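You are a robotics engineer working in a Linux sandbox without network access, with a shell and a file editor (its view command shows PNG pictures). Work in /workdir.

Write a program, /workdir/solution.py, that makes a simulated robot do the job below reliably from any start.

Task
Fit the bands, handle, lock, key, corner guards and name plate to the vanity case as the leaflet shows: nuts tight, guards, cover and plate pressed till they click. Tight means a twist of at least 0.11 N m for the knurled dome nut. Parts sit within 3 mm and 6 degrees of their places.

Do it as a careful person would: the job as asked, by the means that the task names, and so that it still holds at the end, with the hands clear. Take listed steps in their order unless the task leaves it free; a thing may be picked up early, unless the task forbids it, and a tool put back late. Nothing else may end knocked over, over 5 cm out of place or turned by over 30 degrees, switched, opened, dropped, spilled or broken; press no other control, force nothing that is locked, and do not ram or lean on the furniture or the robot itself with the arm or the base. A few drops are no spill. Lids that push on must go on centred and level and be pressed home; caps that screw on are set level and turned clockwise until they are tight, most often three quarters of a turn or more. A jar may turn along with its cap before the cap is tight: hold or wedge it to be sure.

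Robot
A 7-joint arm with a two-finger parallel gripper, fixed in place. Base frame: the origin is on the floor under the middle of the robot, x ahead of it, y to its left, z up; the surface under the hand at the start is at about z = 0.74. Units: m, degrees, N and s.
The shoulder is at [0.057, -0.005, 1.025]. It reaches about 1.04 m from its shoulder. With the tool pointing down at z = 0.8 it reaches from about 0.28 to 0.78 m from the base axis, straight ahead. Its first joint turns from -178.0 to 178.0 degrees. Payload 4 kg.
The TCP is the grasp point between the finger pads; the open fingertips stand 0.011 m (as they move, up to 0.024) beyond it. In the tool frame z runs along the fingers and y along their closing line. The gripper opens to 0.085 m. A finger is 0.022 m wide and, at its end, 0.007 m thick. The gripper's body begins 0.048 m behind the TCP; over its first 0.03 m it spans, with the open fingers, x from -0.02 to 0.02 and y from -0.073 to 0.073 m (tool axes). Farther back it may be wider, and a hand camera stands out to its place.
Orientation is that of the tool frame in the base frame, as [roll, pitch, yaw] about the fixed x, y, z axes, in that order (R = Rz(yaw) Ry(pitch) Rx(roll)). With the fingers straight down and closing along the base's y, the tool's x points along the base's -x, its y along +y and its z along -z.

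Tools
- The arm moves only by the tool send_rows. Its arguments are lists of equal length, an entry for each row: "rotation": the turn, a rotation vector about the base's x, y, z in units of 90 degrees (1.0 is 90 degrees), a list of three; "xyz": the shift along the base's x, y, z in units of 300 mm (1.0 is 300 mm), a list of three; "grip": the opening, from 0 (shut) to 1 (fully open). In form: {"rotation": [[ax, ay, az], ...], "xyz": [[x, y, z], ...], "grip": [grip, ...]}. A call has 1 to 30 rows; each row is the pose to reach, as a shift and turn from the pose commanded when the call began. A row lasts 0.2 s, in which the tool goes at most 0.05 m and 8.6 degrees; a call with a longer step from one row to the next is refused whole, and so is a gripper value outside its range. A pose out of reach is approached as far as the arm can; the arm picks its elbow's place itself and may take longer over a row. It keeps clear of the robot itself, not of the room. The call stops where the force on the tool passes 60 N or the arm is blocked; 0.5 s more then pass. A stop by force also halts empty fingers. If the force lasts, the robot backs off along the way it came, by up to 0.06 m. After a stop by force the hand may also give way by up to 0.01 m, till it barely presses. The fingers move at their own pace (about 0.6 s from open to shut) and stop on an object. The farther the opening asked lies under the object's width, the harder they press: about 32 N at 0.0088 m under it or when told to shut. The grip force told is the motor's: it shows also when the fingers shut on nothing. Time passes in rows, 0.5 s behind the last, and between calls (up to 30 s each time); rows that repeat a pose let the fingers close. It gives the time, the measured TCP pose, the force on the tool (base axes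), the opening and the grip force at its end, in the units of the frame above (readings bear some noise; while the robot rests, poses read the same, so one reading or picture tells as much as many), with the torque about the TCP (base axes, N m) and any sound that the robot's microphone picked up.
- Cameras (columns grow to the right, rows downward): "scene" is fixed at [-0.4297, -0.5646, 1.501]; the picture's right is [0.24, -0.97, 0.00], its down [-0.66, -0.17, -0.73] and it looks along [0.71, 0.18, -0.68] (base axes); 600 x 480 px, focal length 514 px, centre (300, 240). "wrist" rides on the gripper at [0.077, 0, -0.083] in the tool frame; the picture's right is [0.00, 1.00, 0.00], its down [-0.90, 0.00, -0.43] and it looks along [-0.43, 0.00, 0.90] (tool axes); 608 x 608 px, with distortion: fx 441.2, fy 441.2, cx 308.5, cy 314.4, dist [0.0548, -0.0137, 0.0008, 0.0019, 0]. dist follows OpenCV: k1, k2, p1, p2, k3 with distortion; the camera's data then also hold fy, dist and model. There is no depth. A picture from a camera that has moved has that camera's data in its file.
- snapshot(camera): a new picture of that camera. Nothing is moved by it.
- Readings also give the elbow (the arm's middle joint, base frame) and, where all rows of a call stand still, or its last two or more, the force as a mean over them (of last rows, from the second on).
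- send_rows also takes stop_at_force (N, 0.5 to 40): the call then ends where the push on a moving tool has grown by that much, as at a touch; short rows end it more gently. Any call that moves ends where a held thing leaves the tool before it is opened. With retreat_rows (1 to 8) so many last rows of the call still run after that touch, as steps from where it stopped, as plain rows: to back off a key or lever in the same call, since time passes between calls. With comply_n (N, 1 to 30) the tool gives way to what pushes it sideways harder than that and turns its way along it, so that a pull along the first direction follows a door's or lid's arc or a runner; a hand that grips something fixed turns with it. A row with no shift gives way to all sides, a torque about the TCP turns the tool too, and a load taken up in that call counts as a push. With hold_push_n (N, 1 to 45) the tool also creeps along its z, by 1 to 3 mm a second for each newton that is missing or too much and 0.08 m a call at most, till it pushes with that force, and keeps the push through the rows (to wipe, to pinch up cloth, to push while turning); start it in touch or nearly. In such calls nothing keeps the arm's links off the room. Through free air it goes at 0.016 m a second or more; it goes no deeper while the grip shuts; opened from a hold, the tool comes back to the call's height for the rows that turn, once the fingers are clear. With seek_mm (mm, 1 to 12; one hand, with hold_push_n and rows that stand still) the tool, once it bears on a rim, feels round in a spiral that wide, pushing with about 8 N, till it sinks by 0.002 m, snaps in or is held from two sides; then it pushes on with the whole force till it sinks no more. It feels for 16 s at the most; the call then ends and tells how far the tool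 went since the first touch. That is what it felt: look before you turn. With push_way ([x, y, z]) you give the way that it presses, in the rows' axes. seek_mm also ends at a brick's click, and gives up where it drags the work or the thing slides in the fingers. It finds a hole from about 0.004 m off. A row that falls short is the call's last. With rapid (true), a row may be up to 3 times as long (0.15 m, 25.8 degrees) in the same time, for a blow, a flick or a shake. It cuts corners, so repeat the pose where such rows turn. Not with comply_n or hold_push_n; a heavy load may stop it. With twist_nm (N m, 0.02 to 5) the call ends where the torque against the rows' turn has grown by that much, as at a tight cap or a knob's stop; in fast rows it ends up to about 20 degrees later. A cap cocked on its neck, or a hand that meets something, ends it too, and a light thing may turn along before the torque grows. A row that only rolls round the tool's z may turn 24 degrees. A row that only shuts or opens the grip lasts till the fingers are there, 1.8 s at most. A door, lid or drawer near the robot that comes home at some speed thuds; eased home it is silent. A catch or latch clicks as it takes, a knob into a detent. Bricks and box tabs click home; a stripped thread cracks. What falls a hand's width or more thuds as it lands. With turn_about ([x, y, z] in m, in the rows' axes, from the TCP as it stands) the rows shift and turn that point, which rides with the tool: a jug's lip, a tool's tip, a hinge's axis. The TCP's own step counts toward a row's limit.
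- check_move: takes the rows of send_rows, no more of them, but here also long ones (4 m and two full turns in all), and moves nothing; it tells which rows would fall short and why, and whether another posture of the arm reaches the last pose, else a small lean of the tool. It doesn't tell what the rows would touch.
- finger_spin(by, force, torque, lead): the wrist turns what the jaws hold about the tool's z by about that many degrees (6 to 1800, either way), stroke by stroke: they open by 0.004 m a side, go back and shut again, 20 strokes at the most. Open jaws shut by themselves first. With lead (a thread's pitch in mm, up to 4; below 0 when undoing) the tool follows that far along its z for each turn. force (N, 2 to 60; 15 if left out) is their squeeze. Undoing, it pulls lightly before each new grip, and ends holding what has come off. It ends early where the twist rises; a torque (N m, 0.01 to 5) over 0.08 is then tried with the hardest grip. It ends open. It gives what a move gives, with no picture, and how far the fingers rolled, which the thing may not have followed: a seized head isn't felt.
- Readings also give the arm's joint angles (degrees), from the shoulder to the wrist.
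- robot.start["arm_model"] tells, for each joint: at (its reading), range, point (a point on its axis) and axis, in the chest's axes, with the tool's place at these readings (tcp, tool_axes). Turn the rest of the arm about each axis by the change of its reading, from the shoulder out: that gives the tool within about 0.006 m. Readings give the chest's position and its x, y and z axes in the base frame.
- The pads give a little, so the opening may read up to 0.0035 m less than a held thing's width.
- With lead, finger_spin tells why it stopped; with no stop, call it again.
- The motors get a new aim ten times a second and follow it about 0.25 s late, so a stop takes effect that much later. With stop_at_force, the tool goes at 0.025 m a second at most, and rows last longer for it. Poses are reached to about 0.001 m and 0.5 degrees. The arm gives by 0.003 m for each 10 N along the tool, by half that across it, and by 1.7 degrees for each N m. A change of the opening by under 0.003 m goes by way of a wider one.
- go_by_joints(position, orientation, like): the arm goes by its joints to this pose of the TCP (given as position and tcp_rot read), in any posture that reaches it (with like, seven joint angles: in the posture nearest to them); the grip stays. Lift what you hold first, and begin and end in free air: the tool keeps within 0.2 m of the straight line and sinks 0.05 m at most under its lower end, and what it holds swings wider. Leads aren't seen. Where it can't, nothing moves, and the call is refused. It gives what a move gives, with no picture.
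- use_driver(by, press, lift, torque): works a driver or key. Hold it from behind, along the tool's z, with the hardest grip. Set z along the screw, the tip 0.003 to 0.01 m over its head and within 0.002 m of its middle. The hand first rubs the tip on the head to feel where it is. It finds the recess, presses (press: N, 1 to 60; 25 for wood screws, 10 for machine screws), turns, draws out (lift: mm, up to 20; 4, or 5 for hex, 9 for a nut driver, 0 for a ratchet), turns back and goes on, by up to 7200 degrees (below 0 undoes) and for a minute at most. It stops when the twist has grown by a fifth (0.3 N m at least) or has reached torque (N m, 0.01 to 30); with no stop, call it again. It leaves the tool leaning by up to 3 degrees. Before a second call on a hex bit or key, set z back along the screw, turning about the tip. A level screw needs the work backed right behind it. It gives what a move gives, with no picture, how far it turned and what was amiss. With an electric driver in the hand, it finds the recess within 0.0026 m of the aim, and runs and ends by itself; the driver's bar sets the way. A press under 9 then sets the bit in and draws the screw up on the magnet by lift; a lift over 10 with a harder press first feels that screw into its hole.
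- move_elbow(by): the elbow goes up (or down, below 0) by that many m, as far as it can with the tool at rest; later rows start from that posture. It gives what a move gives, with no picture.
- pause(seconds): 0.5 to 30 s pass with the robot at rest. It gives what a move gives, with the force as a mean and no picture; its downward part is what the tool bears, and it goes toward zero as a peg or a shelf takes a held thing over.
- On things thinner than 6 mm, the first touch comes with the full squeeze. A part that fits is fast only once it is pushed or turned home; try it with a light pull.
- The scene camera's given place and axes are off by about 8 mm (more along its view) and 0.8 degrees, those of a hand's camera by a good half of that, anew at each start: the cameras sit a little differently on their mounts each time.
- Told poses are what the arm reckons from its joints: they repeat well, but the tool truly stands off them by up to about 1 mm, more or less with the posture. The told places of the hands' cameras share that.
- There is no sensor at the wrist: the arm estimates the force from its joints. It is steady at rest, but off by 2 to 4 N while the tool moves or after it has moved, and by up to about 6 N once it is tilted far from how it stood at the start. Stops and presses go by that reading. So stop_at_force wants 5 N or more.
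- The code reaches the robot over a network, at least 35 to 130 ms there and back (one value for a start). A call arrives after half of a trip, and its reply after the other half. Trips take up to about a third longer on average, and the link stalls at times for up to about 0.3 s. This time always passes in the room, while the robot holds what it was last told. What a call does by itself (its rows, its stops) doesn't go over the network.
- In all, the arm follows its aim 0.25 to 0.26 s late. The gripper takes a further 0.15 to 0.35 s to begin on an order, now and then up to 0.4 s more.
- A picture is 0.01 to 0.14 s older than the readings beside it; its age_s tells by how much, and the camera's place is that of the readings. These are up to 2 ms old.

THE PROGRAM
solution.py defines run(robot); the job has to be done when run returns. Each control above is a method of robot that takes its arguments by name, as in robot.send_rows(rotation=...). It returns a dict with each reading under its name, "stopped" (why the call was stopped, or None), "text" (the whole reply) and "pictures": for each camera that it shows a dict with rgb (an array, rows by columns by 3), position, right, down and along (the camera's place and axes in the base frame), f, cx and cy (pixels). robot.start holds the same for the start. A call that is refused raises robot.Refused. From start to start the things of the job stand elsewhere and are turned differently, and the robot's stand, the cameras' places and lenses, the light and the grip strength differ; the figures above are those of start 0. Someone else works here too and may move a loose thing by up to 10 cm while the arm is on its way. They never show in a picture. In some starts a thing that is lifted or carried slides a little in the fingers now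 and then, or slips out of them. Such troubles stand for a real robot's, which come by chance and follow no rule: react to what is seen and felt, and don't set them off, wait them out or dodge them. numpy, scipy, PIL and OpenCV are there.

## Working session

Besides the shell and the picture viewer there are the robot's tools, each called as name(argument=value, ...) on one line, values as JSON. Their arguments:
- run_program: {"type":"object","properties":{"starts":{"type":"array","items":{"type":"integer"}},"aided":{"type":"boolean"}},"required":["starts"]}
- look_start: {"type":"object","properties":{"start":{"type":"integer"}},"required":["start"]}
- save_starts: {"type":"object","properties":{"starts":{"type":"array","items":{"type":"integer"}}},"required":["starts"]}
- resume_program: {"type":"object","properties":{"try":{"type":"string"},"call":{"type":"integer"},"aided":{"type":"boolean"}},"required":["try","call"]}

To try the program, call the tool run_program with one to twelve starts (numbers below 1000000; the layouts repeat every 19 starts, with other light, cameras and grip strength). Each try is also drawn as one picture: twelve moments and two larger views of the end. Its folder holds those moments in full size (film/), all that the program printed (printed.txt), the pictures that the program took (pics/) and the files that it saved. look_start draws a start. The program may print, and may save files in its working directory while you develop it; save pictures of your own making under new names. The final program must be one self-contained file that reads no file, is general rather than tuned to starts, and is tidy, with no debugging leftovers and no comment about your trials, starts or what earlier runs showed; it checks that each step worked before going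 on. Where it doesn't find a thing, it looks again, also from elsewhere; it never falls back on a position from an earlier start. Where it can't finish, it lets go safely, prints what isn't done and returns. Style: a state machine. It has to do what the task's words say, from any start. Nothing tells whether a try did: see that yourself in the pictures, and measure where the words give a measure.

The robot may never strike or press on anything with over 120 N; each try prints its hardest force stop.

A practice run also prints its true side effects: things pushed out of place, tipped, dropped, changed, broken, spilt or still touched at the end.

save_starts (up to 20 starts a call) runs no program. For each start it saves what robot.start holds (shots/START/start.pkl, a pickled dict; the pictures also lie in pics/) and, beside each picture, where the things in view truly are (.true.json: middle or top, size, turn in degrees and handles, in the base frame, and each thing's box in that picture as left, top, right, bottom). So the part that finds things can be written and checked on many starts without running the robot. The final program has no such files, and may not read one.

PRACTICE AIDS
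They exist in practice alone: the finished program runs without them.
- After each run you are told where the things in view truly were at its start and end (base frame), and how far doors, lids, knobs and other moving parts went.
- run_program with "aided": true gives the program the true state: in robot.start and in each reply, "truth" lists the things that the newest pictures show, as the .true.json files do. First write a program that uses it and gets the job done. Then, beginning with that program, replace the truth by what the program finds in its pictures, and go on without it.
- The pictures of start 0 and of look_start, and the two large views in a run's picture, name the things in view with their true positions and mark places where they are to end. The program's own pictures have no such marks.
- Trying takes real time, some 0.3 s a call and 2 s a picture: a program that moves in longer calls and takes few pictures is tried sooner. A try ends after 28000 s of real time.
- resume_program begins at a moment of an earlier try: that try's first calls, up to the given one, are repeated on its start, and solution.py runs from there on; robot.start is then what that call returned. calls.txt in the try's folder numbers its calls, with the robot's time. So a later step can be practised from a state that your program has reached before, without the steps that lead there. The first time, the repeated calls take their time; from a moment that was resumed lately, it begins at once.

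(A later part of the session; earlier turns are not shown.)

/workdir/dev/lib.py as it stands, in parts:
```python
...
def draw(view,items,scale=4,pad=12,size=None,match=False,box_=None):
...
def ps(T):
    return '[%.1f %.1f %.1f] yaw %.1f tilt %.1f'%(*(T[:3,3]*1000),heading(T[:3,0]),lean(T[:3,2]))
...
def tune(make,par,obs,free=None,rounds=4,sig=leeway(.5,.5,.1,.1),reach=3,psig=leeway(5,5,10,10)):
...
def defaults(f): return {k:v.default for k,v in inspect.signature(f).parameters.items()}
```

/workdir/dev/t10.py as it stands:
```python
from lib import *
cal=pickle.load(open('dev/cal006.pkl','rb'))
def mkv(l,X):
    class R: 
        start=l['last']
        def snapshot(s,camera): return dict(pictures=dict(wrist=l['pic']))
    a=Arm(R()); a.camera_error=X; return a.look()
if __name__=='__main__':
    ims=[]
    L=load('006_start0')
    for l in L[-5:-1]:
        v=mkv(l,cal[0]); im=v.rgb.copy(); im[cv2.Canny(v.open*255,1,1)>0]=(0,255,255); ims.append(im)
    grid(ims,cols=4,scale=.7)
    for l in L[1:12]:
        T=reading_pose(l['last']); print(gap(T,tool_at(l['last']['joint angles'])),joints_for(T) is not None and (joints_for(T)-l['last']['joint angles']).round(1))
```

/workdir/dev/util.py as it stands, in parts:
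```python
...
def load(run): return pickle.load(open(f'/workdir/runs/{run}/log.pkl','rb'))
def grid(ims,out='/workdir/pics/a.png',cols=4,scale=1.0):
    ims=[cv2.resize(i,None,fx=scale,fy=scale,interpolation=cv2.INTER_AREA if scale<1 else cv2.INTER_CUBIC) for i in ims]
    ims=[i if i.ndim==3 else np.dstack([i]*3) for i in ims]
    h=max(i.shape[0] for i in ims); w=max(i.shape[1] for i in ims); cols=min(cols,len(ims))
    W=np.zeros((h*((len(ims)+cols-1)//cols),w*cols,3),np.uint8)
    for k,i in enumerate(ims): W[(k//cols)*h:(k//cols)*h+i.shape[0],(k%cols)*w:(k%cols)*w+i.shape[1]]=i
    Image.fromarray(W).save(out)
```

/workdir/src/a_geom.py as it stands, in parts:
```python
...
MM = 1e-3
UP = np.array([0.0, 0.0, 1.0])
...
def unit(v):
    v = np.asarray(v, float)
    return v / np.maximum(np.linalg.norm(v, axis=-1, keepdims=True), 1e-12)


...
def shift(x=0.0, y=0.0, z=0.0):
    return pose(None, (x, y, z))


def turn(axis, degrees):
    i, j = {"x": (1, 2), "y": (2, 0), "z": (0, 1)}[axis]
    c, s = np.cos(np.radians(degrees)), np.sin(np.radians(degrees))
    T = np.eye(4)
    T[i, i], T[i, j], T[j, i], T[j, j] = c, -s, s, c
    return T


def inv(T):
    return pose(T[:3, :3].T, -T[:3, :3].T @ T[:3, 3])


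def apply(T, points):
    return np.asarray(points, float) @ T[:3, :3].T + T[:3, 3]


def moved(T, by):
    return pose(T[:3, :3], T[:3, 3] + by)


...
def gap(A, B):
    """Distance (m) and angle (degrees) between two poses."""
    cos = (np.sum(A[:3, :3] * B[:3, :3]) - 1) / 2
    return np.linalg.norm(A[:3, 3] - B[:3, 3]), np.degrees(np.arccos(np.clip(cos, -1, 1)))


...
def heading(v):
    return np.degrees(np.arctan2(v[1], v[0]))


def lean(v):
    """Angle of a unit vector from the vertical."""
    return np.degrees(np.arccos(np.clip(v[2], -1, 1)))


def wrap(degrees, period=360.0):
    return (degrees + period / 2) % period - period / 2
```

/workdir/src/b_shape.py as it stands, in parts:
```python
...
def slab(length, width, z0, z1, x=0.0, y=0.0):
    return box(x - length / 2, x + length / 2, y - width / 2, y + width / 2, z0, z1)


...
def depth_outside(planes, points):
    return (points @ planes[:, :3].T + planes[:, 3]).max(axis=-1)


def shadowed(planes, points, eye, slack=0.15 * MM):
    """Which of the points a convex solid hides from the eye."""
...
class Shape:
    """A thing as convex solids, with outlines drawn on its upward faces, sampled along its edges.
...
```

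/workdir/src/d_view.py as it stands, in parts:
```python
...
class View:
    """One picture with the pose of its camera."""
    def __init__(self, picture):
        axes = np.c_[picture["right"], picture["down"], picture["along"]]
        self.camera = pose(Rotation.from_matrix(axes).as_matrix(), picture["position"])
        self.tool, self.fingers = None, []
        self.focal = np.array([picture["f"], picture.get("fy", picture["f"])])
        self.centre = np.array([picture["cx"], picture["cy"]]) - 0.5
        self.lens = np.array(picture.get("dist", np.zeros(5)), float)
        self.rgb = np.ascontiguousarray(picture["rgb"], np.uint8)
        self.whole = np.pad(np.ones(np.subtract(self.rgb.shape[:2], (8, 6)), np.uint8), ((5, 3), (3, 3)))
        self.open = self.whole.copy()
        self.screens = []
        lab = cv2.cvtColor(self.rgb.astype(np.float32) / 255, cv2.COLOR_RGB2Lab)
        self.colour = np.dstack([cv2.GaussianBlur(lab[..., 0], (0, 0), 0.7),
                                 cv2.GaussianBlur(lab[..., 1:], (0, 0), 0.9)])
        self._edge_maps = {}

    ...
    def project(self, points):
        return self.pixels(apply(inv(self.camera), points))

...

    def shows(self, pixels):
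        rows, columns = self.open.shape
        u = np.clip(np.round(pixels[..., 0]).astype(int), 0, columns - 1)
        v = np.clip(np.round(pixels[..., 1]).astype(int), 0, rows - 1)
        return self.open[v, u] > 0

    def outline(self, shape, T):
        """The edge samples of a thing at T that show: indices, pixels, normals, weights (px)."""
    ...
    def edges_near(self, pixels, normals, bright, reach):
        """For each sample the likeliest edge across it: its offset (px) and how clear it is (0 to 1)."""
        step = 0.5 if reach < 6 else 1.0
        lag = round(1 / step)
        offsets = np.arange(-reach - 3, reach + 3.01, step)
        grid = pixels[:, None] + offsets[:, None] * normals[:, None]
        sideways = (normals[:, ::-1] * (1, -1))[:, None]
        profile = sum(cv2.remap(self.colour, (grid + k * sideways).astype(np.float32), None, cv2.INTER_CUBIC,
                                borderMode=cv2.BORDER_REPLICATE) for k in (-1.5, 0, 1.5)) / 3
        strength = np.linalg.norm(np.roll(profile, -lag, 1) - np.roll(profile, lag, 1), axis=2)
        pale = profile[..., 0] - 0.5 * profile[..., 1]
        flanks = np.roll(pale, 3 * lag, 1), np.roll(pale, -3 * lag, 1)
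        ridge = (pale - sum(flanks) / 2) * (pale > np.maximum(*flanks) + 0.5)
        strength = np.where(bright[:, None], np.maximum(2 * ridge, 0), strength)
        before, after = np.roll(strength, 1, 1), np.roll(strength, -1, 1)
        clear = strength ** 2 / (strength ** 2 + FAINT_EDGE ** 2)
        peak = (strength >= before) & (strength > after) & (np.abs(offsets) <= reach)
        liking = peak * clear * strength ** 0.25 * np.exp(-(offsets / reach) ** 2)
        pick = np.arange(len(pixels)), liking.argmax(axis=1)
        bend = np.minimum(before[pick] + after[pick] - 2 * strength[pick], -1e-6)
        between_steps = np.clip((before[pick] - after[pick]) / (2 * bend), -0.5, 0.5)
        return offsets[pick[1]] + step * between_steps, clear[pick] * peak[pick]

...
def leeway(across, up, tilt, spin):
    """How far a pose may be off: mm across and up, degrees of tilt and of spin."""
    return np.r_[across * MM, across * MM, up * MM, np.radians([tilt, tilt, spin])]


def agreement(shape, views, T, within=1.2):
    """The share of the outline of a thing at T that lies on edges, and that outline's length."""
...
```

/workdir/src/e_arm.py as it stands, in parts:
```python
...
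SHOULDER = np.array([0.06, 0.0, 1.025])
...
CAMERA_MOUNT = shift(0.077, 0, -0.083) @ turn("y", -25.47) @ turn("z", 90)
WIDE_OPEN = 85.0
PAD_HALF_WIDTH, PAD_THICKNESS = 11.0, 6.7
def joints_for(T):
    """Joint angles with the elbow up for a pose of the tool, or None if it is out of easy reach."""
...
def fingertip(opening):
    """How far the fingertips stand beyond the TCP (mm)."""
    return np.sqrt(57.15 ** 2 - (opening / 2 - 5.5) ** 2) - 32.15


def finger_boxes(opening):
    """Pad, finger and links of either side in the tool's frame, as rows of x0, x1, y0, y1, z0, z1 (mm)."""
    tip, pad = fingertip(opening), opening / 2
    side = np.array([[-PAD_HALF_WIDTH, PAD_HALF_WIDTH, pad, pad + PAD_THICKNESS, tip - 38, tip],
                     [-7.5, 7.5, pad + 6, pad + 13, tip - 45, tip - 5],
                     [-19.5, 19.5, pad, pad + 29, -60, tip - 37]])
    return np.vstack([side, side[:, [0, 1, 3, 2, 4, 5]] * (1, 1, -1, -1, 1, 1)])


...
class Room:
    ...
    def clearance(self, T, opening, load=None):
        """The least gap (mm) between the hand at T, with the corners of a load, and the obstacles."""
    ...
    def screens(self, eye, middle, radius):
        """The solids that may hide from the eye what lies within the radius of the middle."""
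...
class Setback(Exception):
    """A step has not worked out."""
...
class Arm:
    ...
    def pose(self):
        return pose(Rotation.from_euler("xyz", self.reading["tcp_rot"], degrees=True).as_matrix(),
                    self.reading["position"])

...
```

View /workdir/pics/a.png

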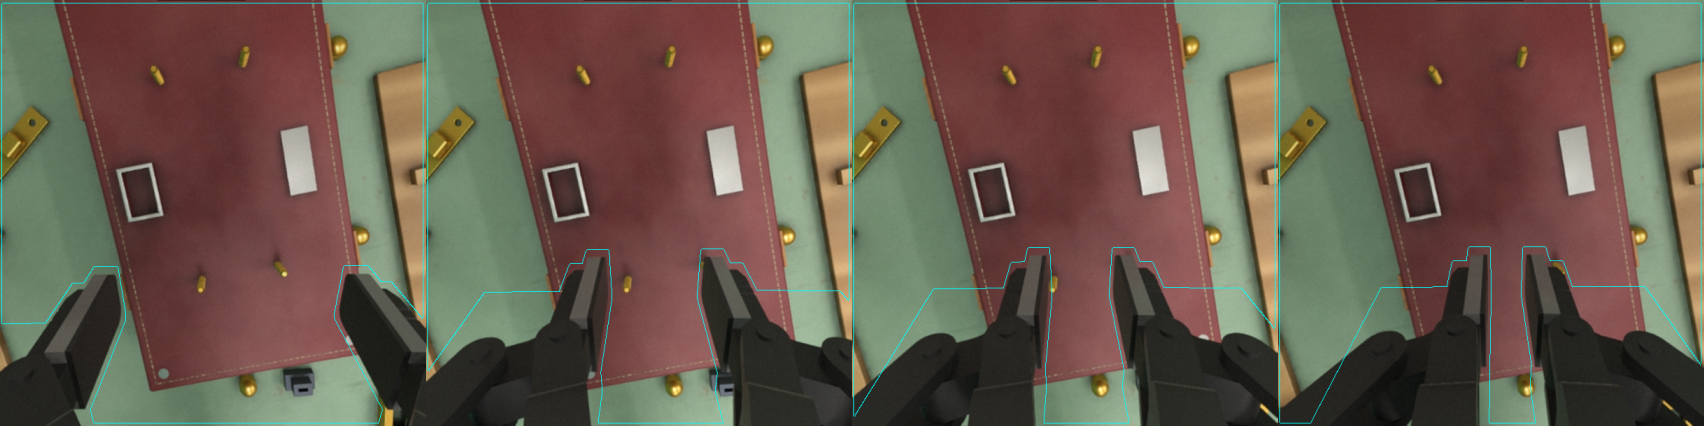

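```bash
cd /workdir && python3 - <<'E'
s=open('/workdir/src/e_arm.py').read()
s=s.replace('''                     [-19.5, 19.5, pad, pad + 29, -60, tip - 37]])''','''                     [-14.5, 14.5, pad, pad + 20, -60, tip - 33],
                     [-19.5, 19.5, pad, pad + 34, -60, tip - 44]])''')
open('/workdir/src/e_arm.py','w').write(s)
E
cat > src/f_plan.py <<'E'
# ---------------------------------------------------------------- choosing grasps and viewpoints

@dataclass
class Grasp:
    pinch: Pinch
    tool: np.ndarray        # the tool's pose in the part's frame
    opening: float          # of the fingers as they come (mm)
    goal: np.ndarray        # where the part is to go
    cost: float


LET_GO = 5.0
TIP_MARGIN = 0.7


def pad_place(pinch, axes, floors):
    """Where on the pads the pinch's centre is best had, if the fingertips are to stay above the floors.

    Gives how far the centre then is inside the pads' rim, off their middle and behind their tips (mm).
    """
    across = np.arange(-10.5, 10.6, 0.5)
    depth = np.full(len(across), float(pinch.depth))
    for normal, height in floors:
        nx, ny, nz = normal @ axes[:3, :3]
        room = (height - TIP_MARGIN - PAD_HALF_WIDTH * abs(nx) - across * nx
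                - (pinch.width / 2 + LET_GO / 2 + PAD_THICKNESS) * abs(ny))
        depth = np.minimum(depth, room / max(-nz, 1e-3))
    bite = np.minimum(depth, PAD_HALF_WIDTH - np.abs(across))
    best = np.argmax(bite - 0.05 * np.abs(across))
    return bite[best], across[best], depth[best]


def strain(T, q):
    """How awkward a pose is for the arm."""
    return (lean(-T[:3, 2]) / 40) ** 2 + max(abs(q[6]) - 120, 0) / 60 + max(32 - q[3], 0) / 30


def best_grasp(kind, at, goals, room, failed=(), steepest=90):
    """The best grasp with which a part can be taken where it is and set down at one of the goals.

    goals holds pairs of a pose and a cost; grasps like those that have failed count as worse.
    """
    def floor(T, centre):
        return T[2, :3], ((centre - kind.shape.corners / MM) @ T[2, :3]).max()

    queue, ticket = [], itertools.count()
    for pinch, pitch, flip in itertools.product(kind.pinches, np.arange(-180, 180, 6), (0, 180)):
        axes = pinch.axes @ turn("y", pitch) @ turn("z", flip)
        if lean(-at[:3, :3] @ axes[:3, 2]) > 72 or (q := joints_for(at @ axes @ shift(z=-0.02))) is None:
            continue
        own = [] if pinch.floor is None else [(UP, pinch.centre[2] - pinch.floor)]
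        floors = own + [floor(at, pinch.centre)]
        cost = (pinch.cost + strain(at @ axes, q) + min(abs(pitch), 180 - abs(pitch)) / 20
                + sum(max(1.5 - gap(axes, other)[1] / 20, 0) for other in failed))
        for goal, goal_cost in goals:
            tilt = lean(-goal[:3, :3] @ axes[:3, 2])
            if tilt <= min(steepest, 72):
                queue.append((cost + goal_cost + (tilt / 40) ** 2, next(ticket), pinch, axes, floors, goal))
    heapq.heapify(queue)

    def free_way(T, opening):
        gaps = [room.clearance(T, opening)]
        for back in (0.012, 0.03):
            gaps.append(room.clearance(T @ shift(z=-back), opening) if min(gaps) > 0.3 else 0)
        return min(gaps[1:]) if min(gaps) > 0.3 else 0

    best, ways_in = None, {}
    while queue and (best is None or queue[0][0] < best.cost):
        cost, _, pinch, axes, floors, goal = heapq.heappop(queue)
        bite, across, deepest = pad_place(pinch, axes, floors + [floor(goal, pinch.centre)])
        for depth in deepest - np.arange(0, bite - 0.2, 1.0):
            tool = axes @ shift(-across * MM, 0, (depth - fingertip(pinch.width)) * MM)
            take, give = at @ tool, goal @ tool
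            key = tool.round(4).tobytes()
            if key not in ways_in:
                ways_in[key] = (0, 0)
                if all(joints_for(T) is not None for T in (take, take @ shift(z=-0.035), moved(take, 0.03 * UP))):
                    openings = np.minimum(pinch.width + np.array([6, 12]), WIDE_OPEN)
                    ways_in[key] = max((min(free_way(take, w), (w - pinch.width) / 2), w) for w in openings)
            room_in, opening = ways_in[key]
            if not room_in:
                continue
            q = joints_for(give)
            if q is None or joints_for(moved(give, 0.07 * UP)) is None:
                break
            room_out = min(free_way(give, min(pinch.width + LET_GO, WIDE_OPEN)), 6)
            if room_out:
                cost += (1 - min(bite, depth) / pinch.depth + 3 / room_in + 3 / room_out - 1
                         + strain(give, q) - (lean(-give[:3, 2]) / 40) ** 2)
                if best is None or cost < best.cost:
                    best = Grasp(pinch, tool, opening, goal, cost)
                break
    return best


def aimed(target, eye, facing):
    """The tool's pose at which its camera sees the target from the eye, the picture's top heading so."""
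    along = unit(target - eye)
    right = unit(np.cross(along, turn("z", facing)[:3, 0]))
    return pose(np.c_[right, np.cross(along, right), along], eye) @ turn("x", -9) @ inv(CAMERA_MOUNT)


def viewpoint(points, distance, room, joints, earlier=(), steep=(0, 17, 32)):
    """A free pose from which the points show well, and from another side than from the earlier eyes."""
    target = (points.min(axis=0) + points.max(axis=0)) / 2
    radius = np.linalg.norm(points - target, axis=1).max()
    outward = heading(target - SHOULDER)
    options = []
    for tilt, farther in itertools.product(steep, (0, 0.04, 0.09)):
        for bearing in range(0, 360, 45 if tilt else 360):
            way = (turn("z", outward + bearing) @ turn("y", tilt))[:3, 2]
            eye = target + (distance + farther) * way
            hidden = np.zeros(len(points), bool)
            for planes in room.screens(eye, target, radius):
                hidden |= shadowed(planes, points, eye, -2 * MM * (depth_outside(planes, points).min() > 3 * MM))
            alike = sum(max(28 - np.degrees(np.arccos(min(way @ unit(e - target), 1))), 0) for e in earlier)
            for facing in range(-135, 136, 45):
                T = aimed(target, eye, outward + facing)
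                if (q := joints_for(T)) is not None:
                    cost = 8 * hidden.mean() + alike / 6 + farther / 0.05 + np.abs(q - joints).max() / 100
                    options.append((cost + 0.3 * strain(T, q), T))
    for _, T in sorted(options, key=lambda option: option[0]):
        if room.clearance(T, WIDE_OPEN) > 25:
            return T
    raise Setback("there is no free place to look from")


E
./py - <<'E'
from t10 import *
ims=[]
for st in (0,3):
    L=load(f'006_start{st}')
    ims+=[l['pic']['rgb'] for l in L if l['tag']=='survey'][:10]
grid(ims,cols=5,scale=.55)
E
```

```text
(no output)
```

View /workdir/pics/a.png

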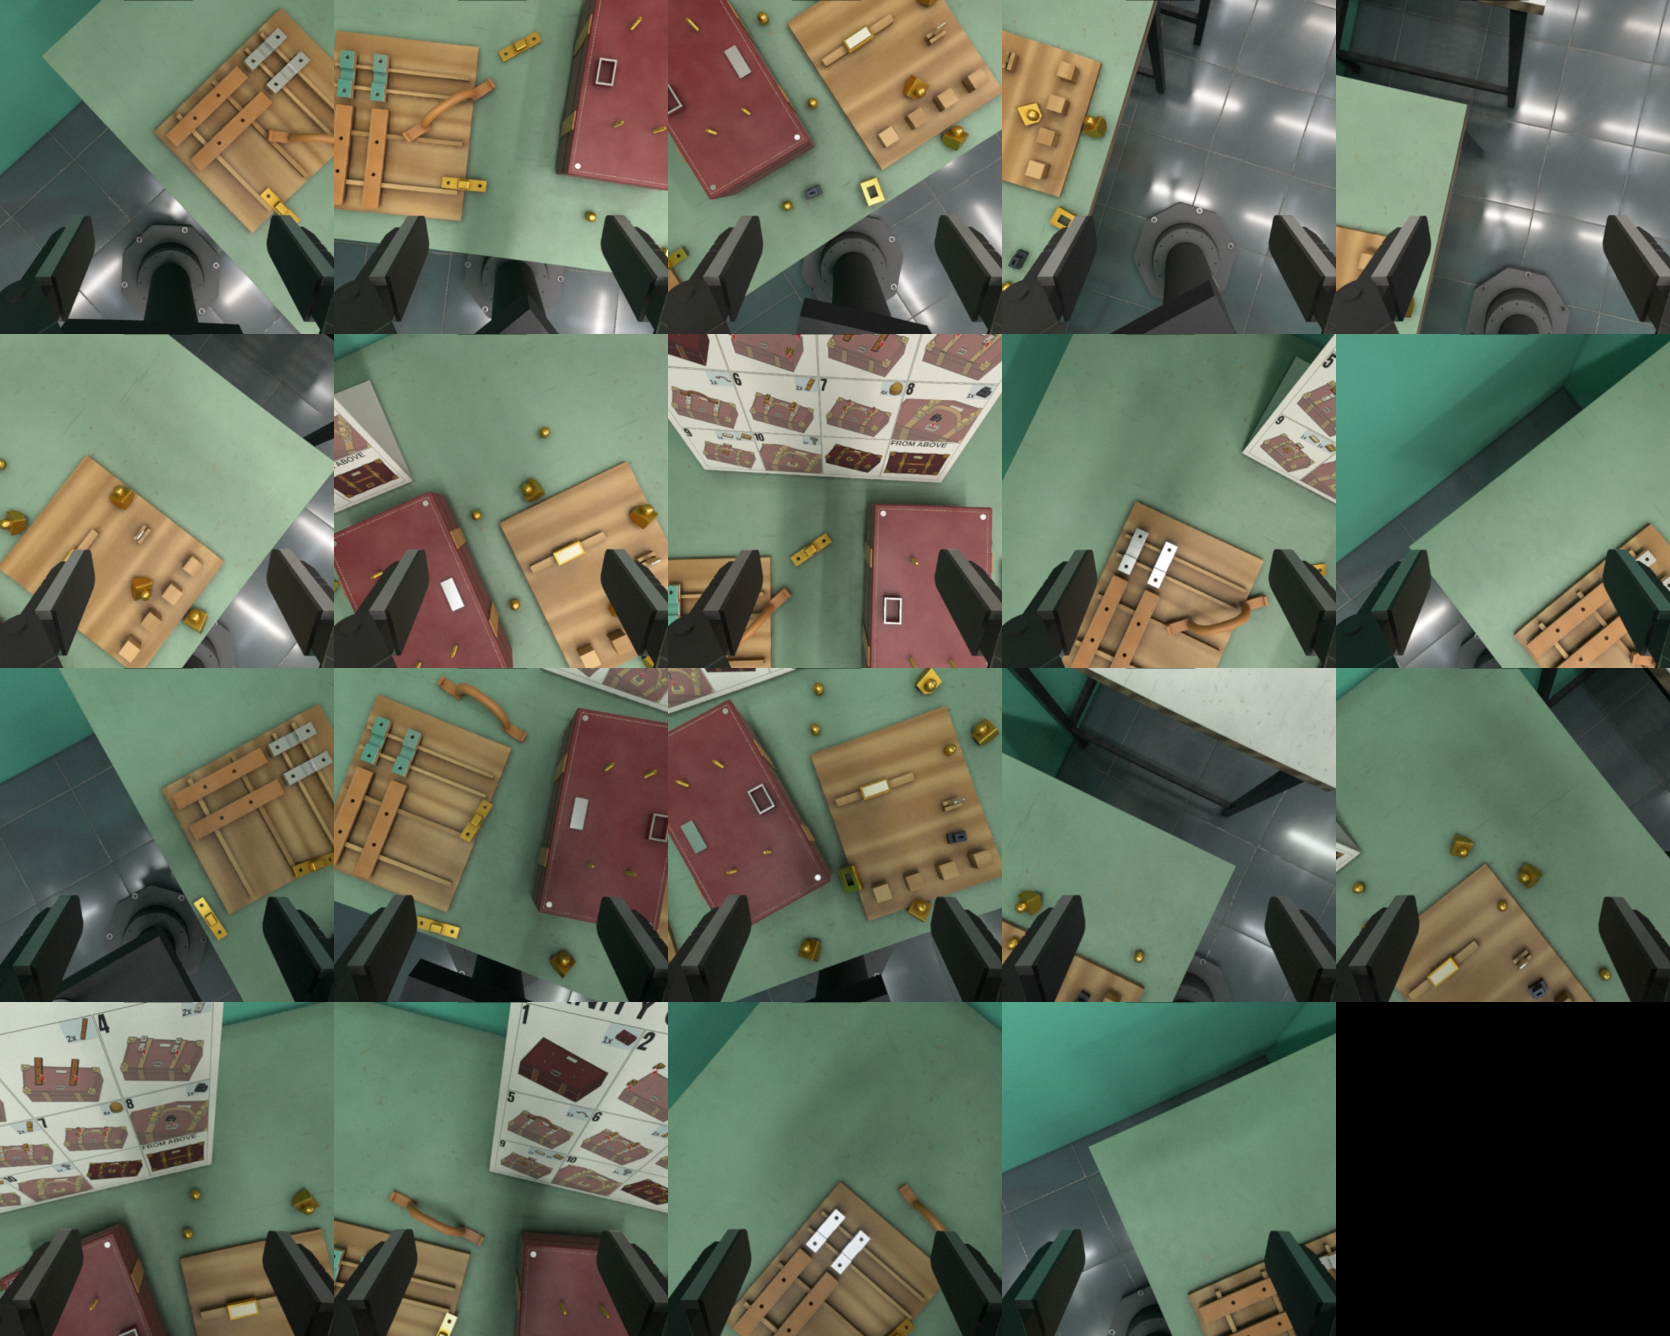

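```bash
cd /workdir && cat > dev/t11.py <<'E'
from t10 import *
def chroma(v):
    g=np.log(cv2.GaussianBlur(v.rgb.astype(np.float32),(0,0),0.8)+8); return np.dstack([g[...,0]-g[...,1],g[...,1]-g[...,2],g[...,1]])
KN={'band':BAND,'handle':HANDLE,'bridge':BRIDGE,'barrel':BARREL,'nut':NUT,'saddle':SADDLE,'key':KEY,'plate':PLATE,'cover':COVER,'guard':GUARD}
if __name__=='__main__':
  ims=[]
  for st in (0,1,3,6):
    L=load(f'006_start{st}'); vs=[mkv(l,cal[st]) for l in L if l['tag']=='survey']; tr=L[0]['truth']; D={}
    for v in vs[:4]:
        c=chroma(v); m=(c[...,0]<-.08)&(c[...,1]>.1)&(v.open>0); D.setdefault('table',[]).append(c[m][::20])
        for o in tr:
            n=o['name'].split()[-1]; p=np.array(o['centre']); p[2]=o['foot_top_z'][1]-(.022 if n=='case' else .025 if n=='guard' else .01 if n=='handle' else 0.002)
            if n=='handle' and o['tilt']: p[2]=o['centre'][2]+.015
            P=[(n,p)]+([('wood',p+(turn('z',o['yaw'])[:3,:3]@[x,y,-.034])) for x,y in((-.08,0),(-.1,.12),(0,.06))] if n=='key' else [])
            for n,p in P:
                u=v.project(p)
                if v.shows(u): u=u.astype(int); D.setdefault(n,[]).append(c[u[1]-3:u[1]+4,u[0]-3:u[0]+4].reshape(-1,3))
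    print(st)
    for n,x in sorted(D.items()): x=np.vstack(x); print('  %-7s'%n,*[np.percentile(x[:,i],(10,50,90)).round(2) for i in range(3)])
    c=chroma(vs[1]); ims+=[cv2.applyColorMap(np.clip(255*x,0,255).astype(np.uint8),cv2.COLORMAP_TURBO)[:400,:,::-1] for x in ((c[...,0]+.1)/.8,(c[...,1]-np.maximum(c[...,0],0)+.3)/1.2)]
  grid(ims,cols=4,scale=.7)
E
./py dev/t11.py
```

```text
0
  band    [0.32 0.33 0.35] [0.47 0.51 0.54] [4.82 4.89 4.97]
  barrel  [-0.1  -0.08 -0.06] [-0.07 -0.06 -0.06] [3.85 4.17 4.53]
  bridge  [0.2  0.22 0.23] [0.87 0.89 0.97] [4.97 5.19 5.23]
  case    [0.61 0.64 0.65] [-0.    0.01  0.02] [4.21 4.29 4.39]
  guard   [0.1  0.23 0.4 ] [0.45 0.97 1.56] [4.56 4.93 5.41]
  handle  [0.3  0.31 0.34] [0.38 0.41 0.48] [4.99 5.06 5.09]
  key     [0.08 0.12 0.22] [0.12 0.19 0.39] [4.83 5.08 5.21]
  nut     [0.05 0.13 0.24] [0.44 0.67 0.97] [4.69 5.15 5.47]
  saddle  [-0.47 -0.18 -0.  ] [0.09 0.12 0.17] [5.03 5.06 5.14]
  table   [-0.36 -0.18 -0.14] [0.16 0.18 0.2 ] [4.79 5.05 5.2 ]
  wood    [0.23 0.24 0.25] [0.41 0.42 0.43] [4.86 4.91 4.94]
1
  band    [0.34 0.35 0.36] [0.55 0.56 0.58] [4.76 4.82 4.86]
  bridge  [0.05 0.1  0.15] [0.53 0.73 0.94] [4.99 5.14 5.5 ]
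  case    [0.61 0.64 0.65] [0.02 0.03 0.04] [4.18 4.23 4.28]
  guard   [0.19 0.3  0.36] [0.81 1.07 1.32] [4.54 4.87 5.32]
  handle  [0.29 0.33 0.37] [0.41 0.46 0.55] [4.73 4.92 4.97]
  key     [0.08 0.12 0.22] [0.14 0.22 0.35] [4.96 5.14 5.26]
  nut     [0.11 0.2  0.24] [0.64 0.9  0.99] [4.79 5.04 5.41]
  table   [-0.31 -0.18 -0.15] [0.18 0.21 0.23] [4.79 5.04 5.2 ]
  wood    [0.24 0.26 0.45] [0.42 0.47 1.08] [4.38 4.98 5.02]
3
  band    [0.29 0.29 0.3 ] [0.43 0.48 0.52] [4.71 4.77 4.83]
  barrel  [-0.17 -0.1  -0.08] [-0.08 -0.07 -0.06] [3.24 3.93 4.21]
  bridge  [0.16 0.18 0.21] [0.84 0.87 0.97] [4.63 4.96 5.17]
  case    [0.48 0.5  0.53] [-0.01  0.    0.01] [4.14 4.23 4.3 ]
  guard   [0.09 0.16 0.27] [0.58 0.89 1.18] [4.5  4.86 5.23]
  handle  [0.29 0.3  0.32] [0.46 0.48 0.52] [4.77 4.83 4.85]
  key     [0.04 0.08 0.17] [0.14 0.22 0.33] [4.7  4.74 4.83]
  nut     [0.11 0.17 0.21] [0.62 0.91 0.96] [4.61 4.78 5.22]
  saddle  [-0.49 -0.21 -0.05] [0.08 0.12 0.16] [4.96 4.99 5.02]
  table   [-0.36 -0.24 -0.2 ] [0.16 0.19 0.2 ] [4.59 4.93 5.05]
  wood    [0.19 0.21 0.22] [0.38 0.4  0.44] [4.74 4.77 4.81]
6
  band    [0.33 0.33 0.34] [0.49 0.51 0.53] [4.71 4.76 4.79]
  barrel  [-0.12 -0.09 -0.08] [-0.1  -0.07 -0.06] [3.38 4.07 4.34]
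  bridge  [-0.19  0.22  0.24] [0.92 0.94 1.  ] [4.63 4.75 4.76]
  case    [0.46 0.48 0.5 ] [-0.01 -0.    0.01] [4.23 4.27 4.3 ]
  guard   [0.16 0.29 0.35] [0.54 1.04 1.28] [4.23 4.47 5.15]
  handle  [0.29 0.31 0.32] [0.39 0.51 0.6 ] [4.43 4.71 4.89]
  key     [0.04 0.1  0.21] [0.12 0.2  0.35] [4.64 4.85 5.05]
  nut     [0.11 0.16 0.22] [0.66 0.91 1.02] [4.56 4.91 5.34]
  saddle  [-0.45 -0.27 -0.05] [0.1  0.14 0.17] [4.86 4.91 4.93]
  table   [-0.44 -0.22 -0.18] [0.14 0.19 0.2 ] [4.63 4.92 5.01]
  wood    [0.22 0.24 0.26] [0.4  0.42 0.45] [4.69 4.78 4.82]
```

View /workdir/pics/a.png

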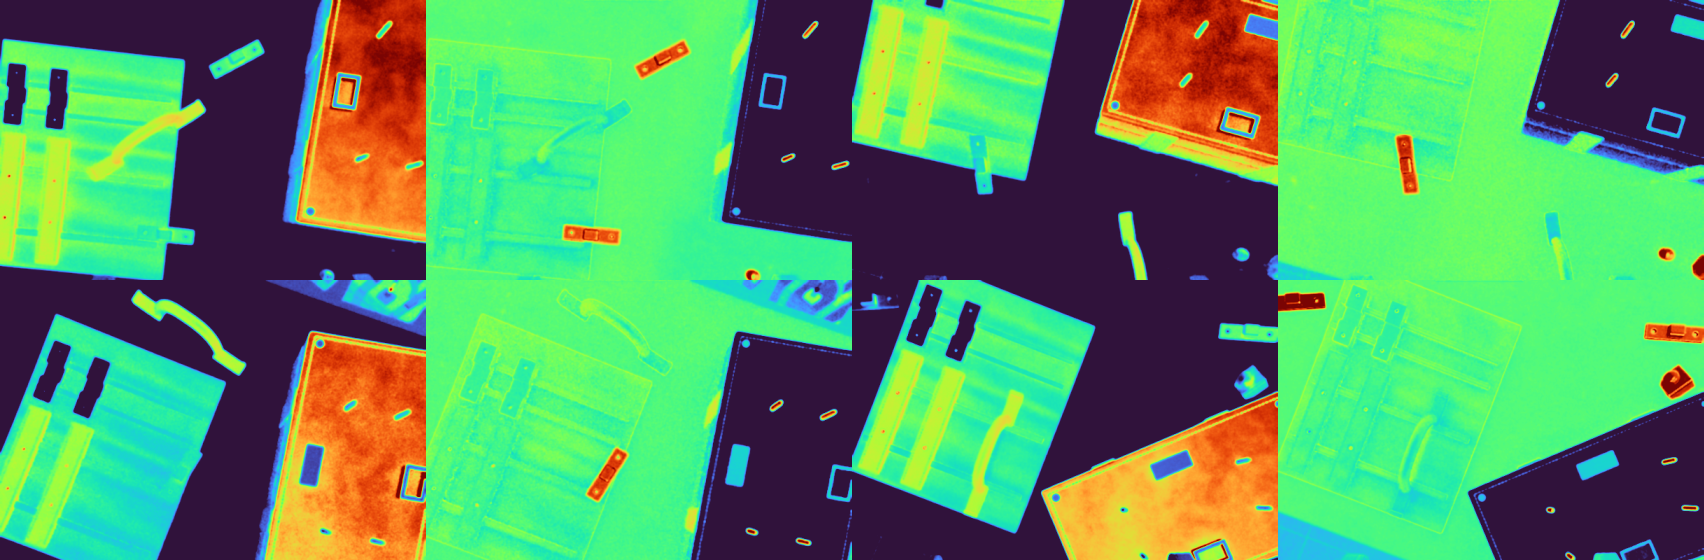

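```bash
cd /workdir && cat > dev/t12.py <<'E'
from t10 import *
def t1(x0=-32,x1=211,y0=-91,y1=210,r0=-24,r1=205,a=-45,b=39,c=117,d=153,w=8,w2=6):
    return Shape([box(x0,x1,y0,y1,0,9)]+[box(r0,r1,y-k/2,y+k/2,9,18) for y,k in((a,w),(b,w),(c,w2),(d,w2))],spacing=3)
def t2(x0=-198,x1=50,y0=-145,y1=162,r0=-183,r1=-42,ry=67,rw=14,by=-102,b0=-162,bs=57,bw=26,bh=30,sx=0,sy=0,sl=30,sh=21):
    return Shape([box(x0,x1,y0,y1,0,9),box(r0,r1,ry-rw/2,ry+rw/2,9,18)]+[slab(bw,bw,9,bh,b0+i*bs,by) for i in range(4)]+[slab(sl,6.15,9,sh,sx,sy+s*4.8) for s in(1,-1)],spacing=3)
O1=[];O2=[]
for st in (0,1,3,6):
    L=load(f'006_start{st}'); vs=[mkv(l,cal[st]) for l in L if l['tag'] in('survey','case')]; tr=L[0]['truth']
    b=[o for o in tr if 'band' in o['name']][0]; k=[o for o in tr if 'key' in o['name']][0]
    for O,mk,o in((O1,t1,b),(O2,t2,k)):
        T=shift(*o['centre'][:2],.74)@turn('z',o['yaw']); w=sorted(vs,key=lambda v:-v.outline(mk(),T)[3].sum())[:3]; O.append([w,T])
ims=[]
for O,mk in((O1,t1),(O2,t2)):
    par,out=tune(mk,defaults(mk),O,rounds=10,reach=6,sig=leeway(.3,.3,.05,.05),psig=leeway(.5,.2,.1,1))
    print([(ps(inv(o[1])@out[3*i][1]),round(agreement(mk(**par),[out[3*i][0]],out[3*i][1])[0],2)) for i,o in enumerate(O)])
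    ims+=[draw(v,[(mk(**par),T)],size=560) for v,T in out[0:9:3]]
grid(ims,cols=3)
import json
for st in range(19):
    s=pickle.load(open(f'shots/{st}/start.pkl','rb')); t=json.load(open(f'shots/{st}/pics/000_scene.true.json'))['things']; a=heading(s['position']-SHOULDER); A=[wrap(heading(o['centre']-SHOULDER)-a) for o in t]
    print(st,round(a),round(A[0]),round(min(A)),round(max(A)),end=' | ')
E
./py dev/t12.py
```

```text
x0=-34.25(0.24), x1=214.12(0.24), y0=-94.27(0.22), y1=214.01(0.22), r0=-24.52(0.26), r1=204.56(0.28), a=-44.90(0.22), b=39.92(0.22), c=117.79(0.22), d=153.62(0.22), w=7.67(0.04), w2=5.78(0.04) | med res 0.16
[('[-1.2 -0.2 0.5] yaw 0.0 tilt 0.1', np.float64(0.76)), ('[-0.1 -0.2 -0.6] yaw -0.3 tilt 0.0', np.float64(0.76)), ('[0.5 -0.0 -0.3] yaw 0.2 tilt 0.1', np.float64(0.73)), ('[0.7 -0.3 -0.9] yaw -0.0 tilt 0.2', np.float64(0.77))]
x0=-198.82(0.21), x1=49.49(0.21), y0=-145.59(0.22), y1=162.87(0.22), r0=-184.31(0.27), r1=-45.16(0.25), ry=65.76(0.21), rw=13.55(0.08), by=-102.99(0.22), b0=-162.74(0.22), bs=57.92(0.04), bw=25.59(0.05), bh=30.64(0.11), sx=-0.02(0.23), sy=-1.15(0.22), sl=29.54(0.20), sh=20.72(0.16) | med res 0.21
[('[0.8 0.5 0.3] yaw -0.1 tilt 0.2', np.float64(0.78)), ('[0.5 -0.4 -1.2] yaw -0.2 tilt 0.2', np.float64(0.78)), ('[-0.8 -0.7 -0.0] yaw 0.0 tilt 0.1', np.float64(0.76)), ('[-0.0 -0.8 -0.6] yaw 0.0 tilt 0.1', np.float64(0.8))]
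0 -44 -14 -48 39 | 1 -26 -23 -74 20 | 2 -54 14 -34 62 | 3 32 -32 -91 19 | 4 -49 -5 -44 43 | 5 -9 -42 -90 12 | 6 -16 -27 -75 17 | 7 -31 -18 -72 28 | 8 -22 -32 -84 24 | 9 -5 28 -37 67 | 10 -81 32 -17 83 | 11 -27 -22 -65 28 | 12 -13 -32 -88 13 | 13 -24 -22 -62 23 | 14 -20 -19 -80 22 | 15 -93 48 -5 97 | 16 -3 -41 -95 11 | 17 -31 31 -20 79 | 18 -59 16 -30 67 | 
```

View /workdir/pics/a.png

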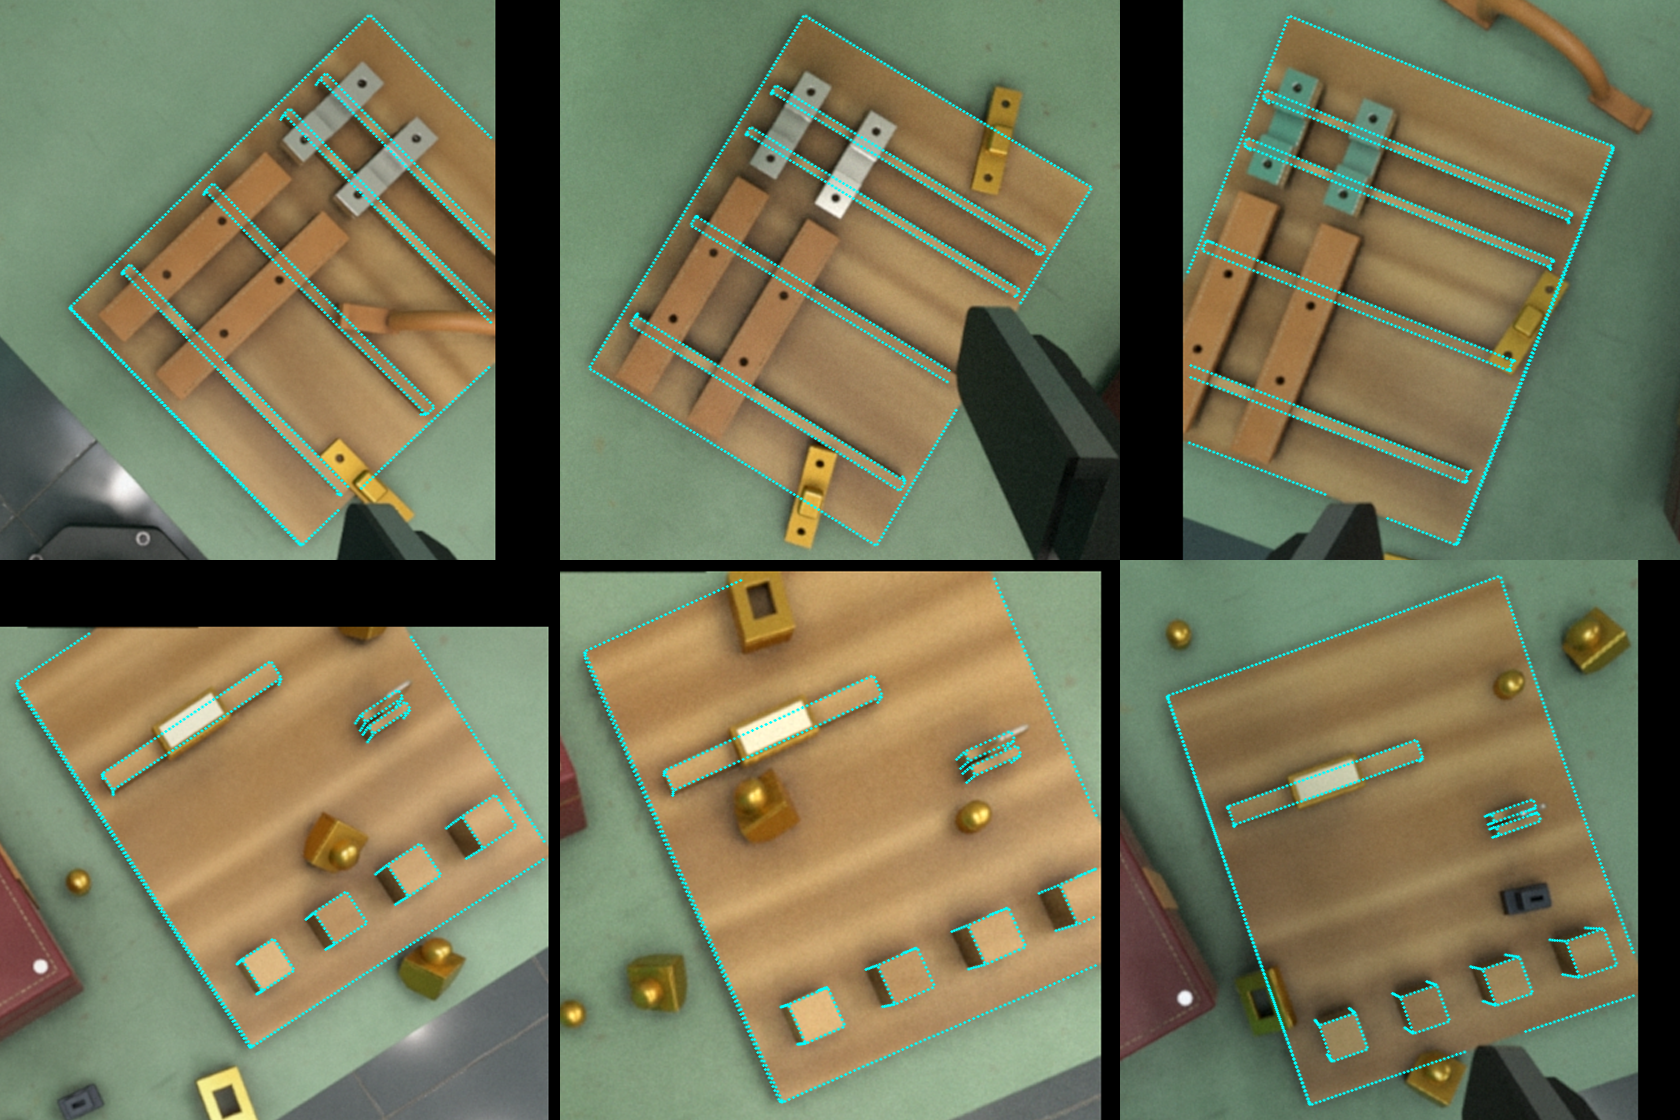

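```bash
cd /workdir && cat > dev/t13.py <<'E'
from t10 import *
def lf(W=405,H=305,a=24):
    T=turn('y',a); return Shape([apply(T,box(0,3,-W/2,W/2,0,H))],spacing=4)
L=load('006_start6'); vs=[mkv(l,cal[6]) for l in L if l['tag'] in('survey','case')]
T=shift(.5765,-.582,.741)@turn('z',heading([.726-.427,-.444+.72])-90)
w=sorted(vs,key=lambda v:-v.outline(lf(),T)[3].sum())[:4]+[View(L[0]['pic'])]
par,out=tune(lf,defaults(lf),[[w[:4],T]],rounds=10,reach=14,sig=leeway(.3,.3,.05,.05),psig=leeway(20,.2,.01,5))
print(ps(out[0][1]))
f=fit(lf(**par),w[4:],out[0][1],leeway(10,10,.5,.5),(14,8,5,3,2))
grid([draw(v,[(lf(**par),T)],size=420) for v,T in out+[(w[4],f.pose)]],cols=5)
E
./py dev/t13.py
```

```text
W=416.09(0.40), H=305.00(1.00), a=31.28(0.29) | med res 0.41
[574.5 -587.1 741.1] yaw -46.5 tilt 0.0
```

View /workdir/pics/a.png

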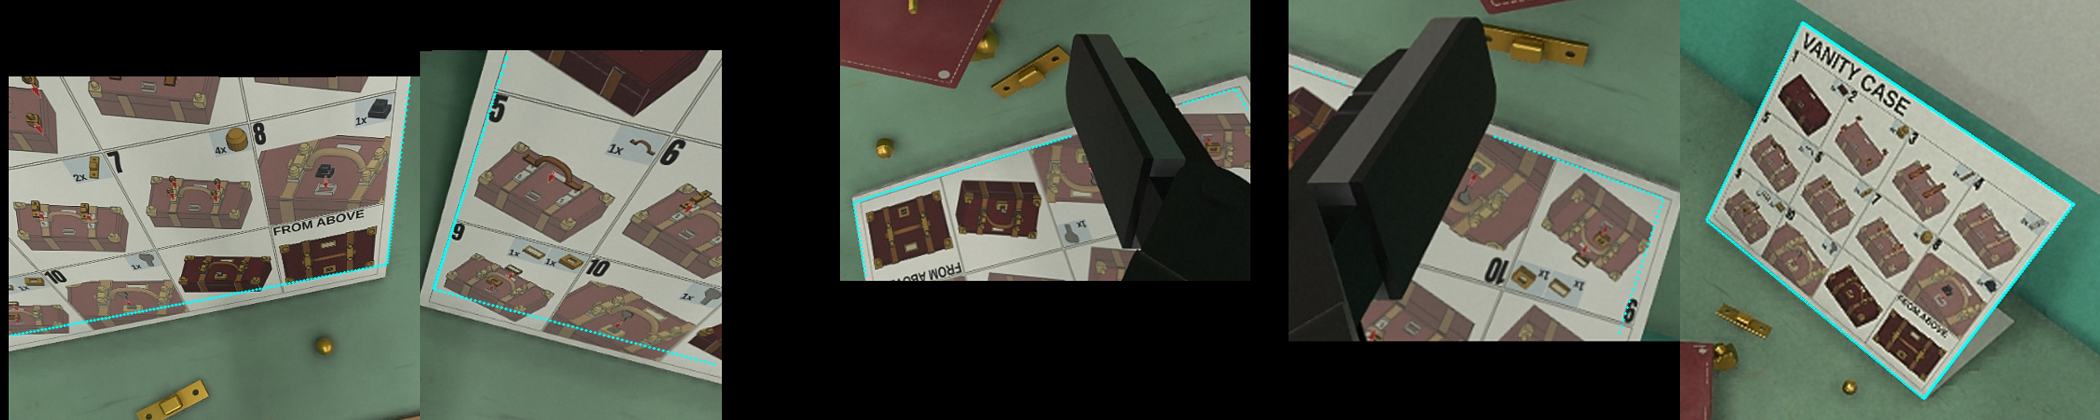

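```bash
cd /workdir && python3 - <<'E'
s=open('/workdir/src/d_view.py').read()
s=s.replace('''                                 cv2.GaussianBlur(lab[..., 1:], (0, 0), 0.9)])
''','''                                 cv2.GaussianBlur(lab[..., 1:], (0, 0), 0.9) * np.float32([1.7, 1])])
''').replace('profile[..., 0] - 0.5 * profile[..., 1]','profile[..., 0] - 0.3 * profile[..., 1]')
s=s.replace('''    def shows(self''','''    def traced(self, mask):
        """The same picture, with no edges but those of a mask."""
        view = copy.copy(self)
        view.colour, view._edge_maps = np.dstack([cv2.GaussianBlur(np.float32(20 * mask), (0, 0), 1)] * 3), {}
        return view

    def tints(self):
        """For each pixel the logarithms of red over green, of green over blue, and of green."""
        red, green, blue = cv2.split(np.log(cv2.GaussianBlur(self.rgb.astype(np.float32), (0, 0), 0.8) + 8))
        return np.array([red - green, green - blue, green])

    def shows(self''')
open('/workdir/src/d_view.py','w').write(s)
E
cat > dev/t13.py <<'E'
from t10 import *
def lf(W=430,H=320,a=24):
    T=turn('y',a); return Shape([apply(T,box(0,3,-W/2,W/2,0,H))],spacing=4)
L=load('006_start6'); vs=[mkv(l,cal[6]) for l in L if l['tag'] in('survey','case')]
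T=shift(.567,-.575,.741)@turn('z',-46.5)
import json
def fromfile(f):
    j=json.load(open(f+'.json')); j=j.get('camera',j) if 'right' not in j else j; j['rgb']=np.array(Image.open(f+'.png').convert('RGB')); v=View(j); v.camera=v.camera@cal[6]; v.open=vs[0].open; return v
w=sorted(vs,key=lambda v:-v.outline(lf(),T)[3].sum())[:4]+[fromfile('runs/003_start6/pics/005_wrist')]
def paper(v):
    r,y,l=v.tints(); m=((r>-.08)&(l>3)).astype(np.uint8); return cv2.morphologyEx(m,cv2.MORPH_CLOSE,np.ones((7,7),np.uint8))
r,y,l=w[0].tints(); m=(abs(r)<.06)&(l>4.8); print([np.percentile(x[m],(10,50,90)) for x in (r,y,l)])
w=[v.traced(paper(v)) for v in w]
par,out=tune(lf,defaults(lf),[[w,T]],rounds=16,reach=20,sig=leeway(.3,.3,.05,.05),psig=leeway(20,.2,.01,5))
print(ps(out[0][1]))
grid([draw(v,[(lf(**par),T)],size=330) for v,T in out],cols=5)
E
./py dev/t13.py
```

```text
[array([-0.0192, -0.0127, -0.003 ]), array([0.0628, 0.0685, 0.0782]), array([5.0629, 5.2571, 5.2991])]
W=421.63(0.31), H=319.85(1.00), a=30.37(0.08) | med res 0.16
[569.7 -571.1 741.4] yaw -46.1 tilt 0.0
```

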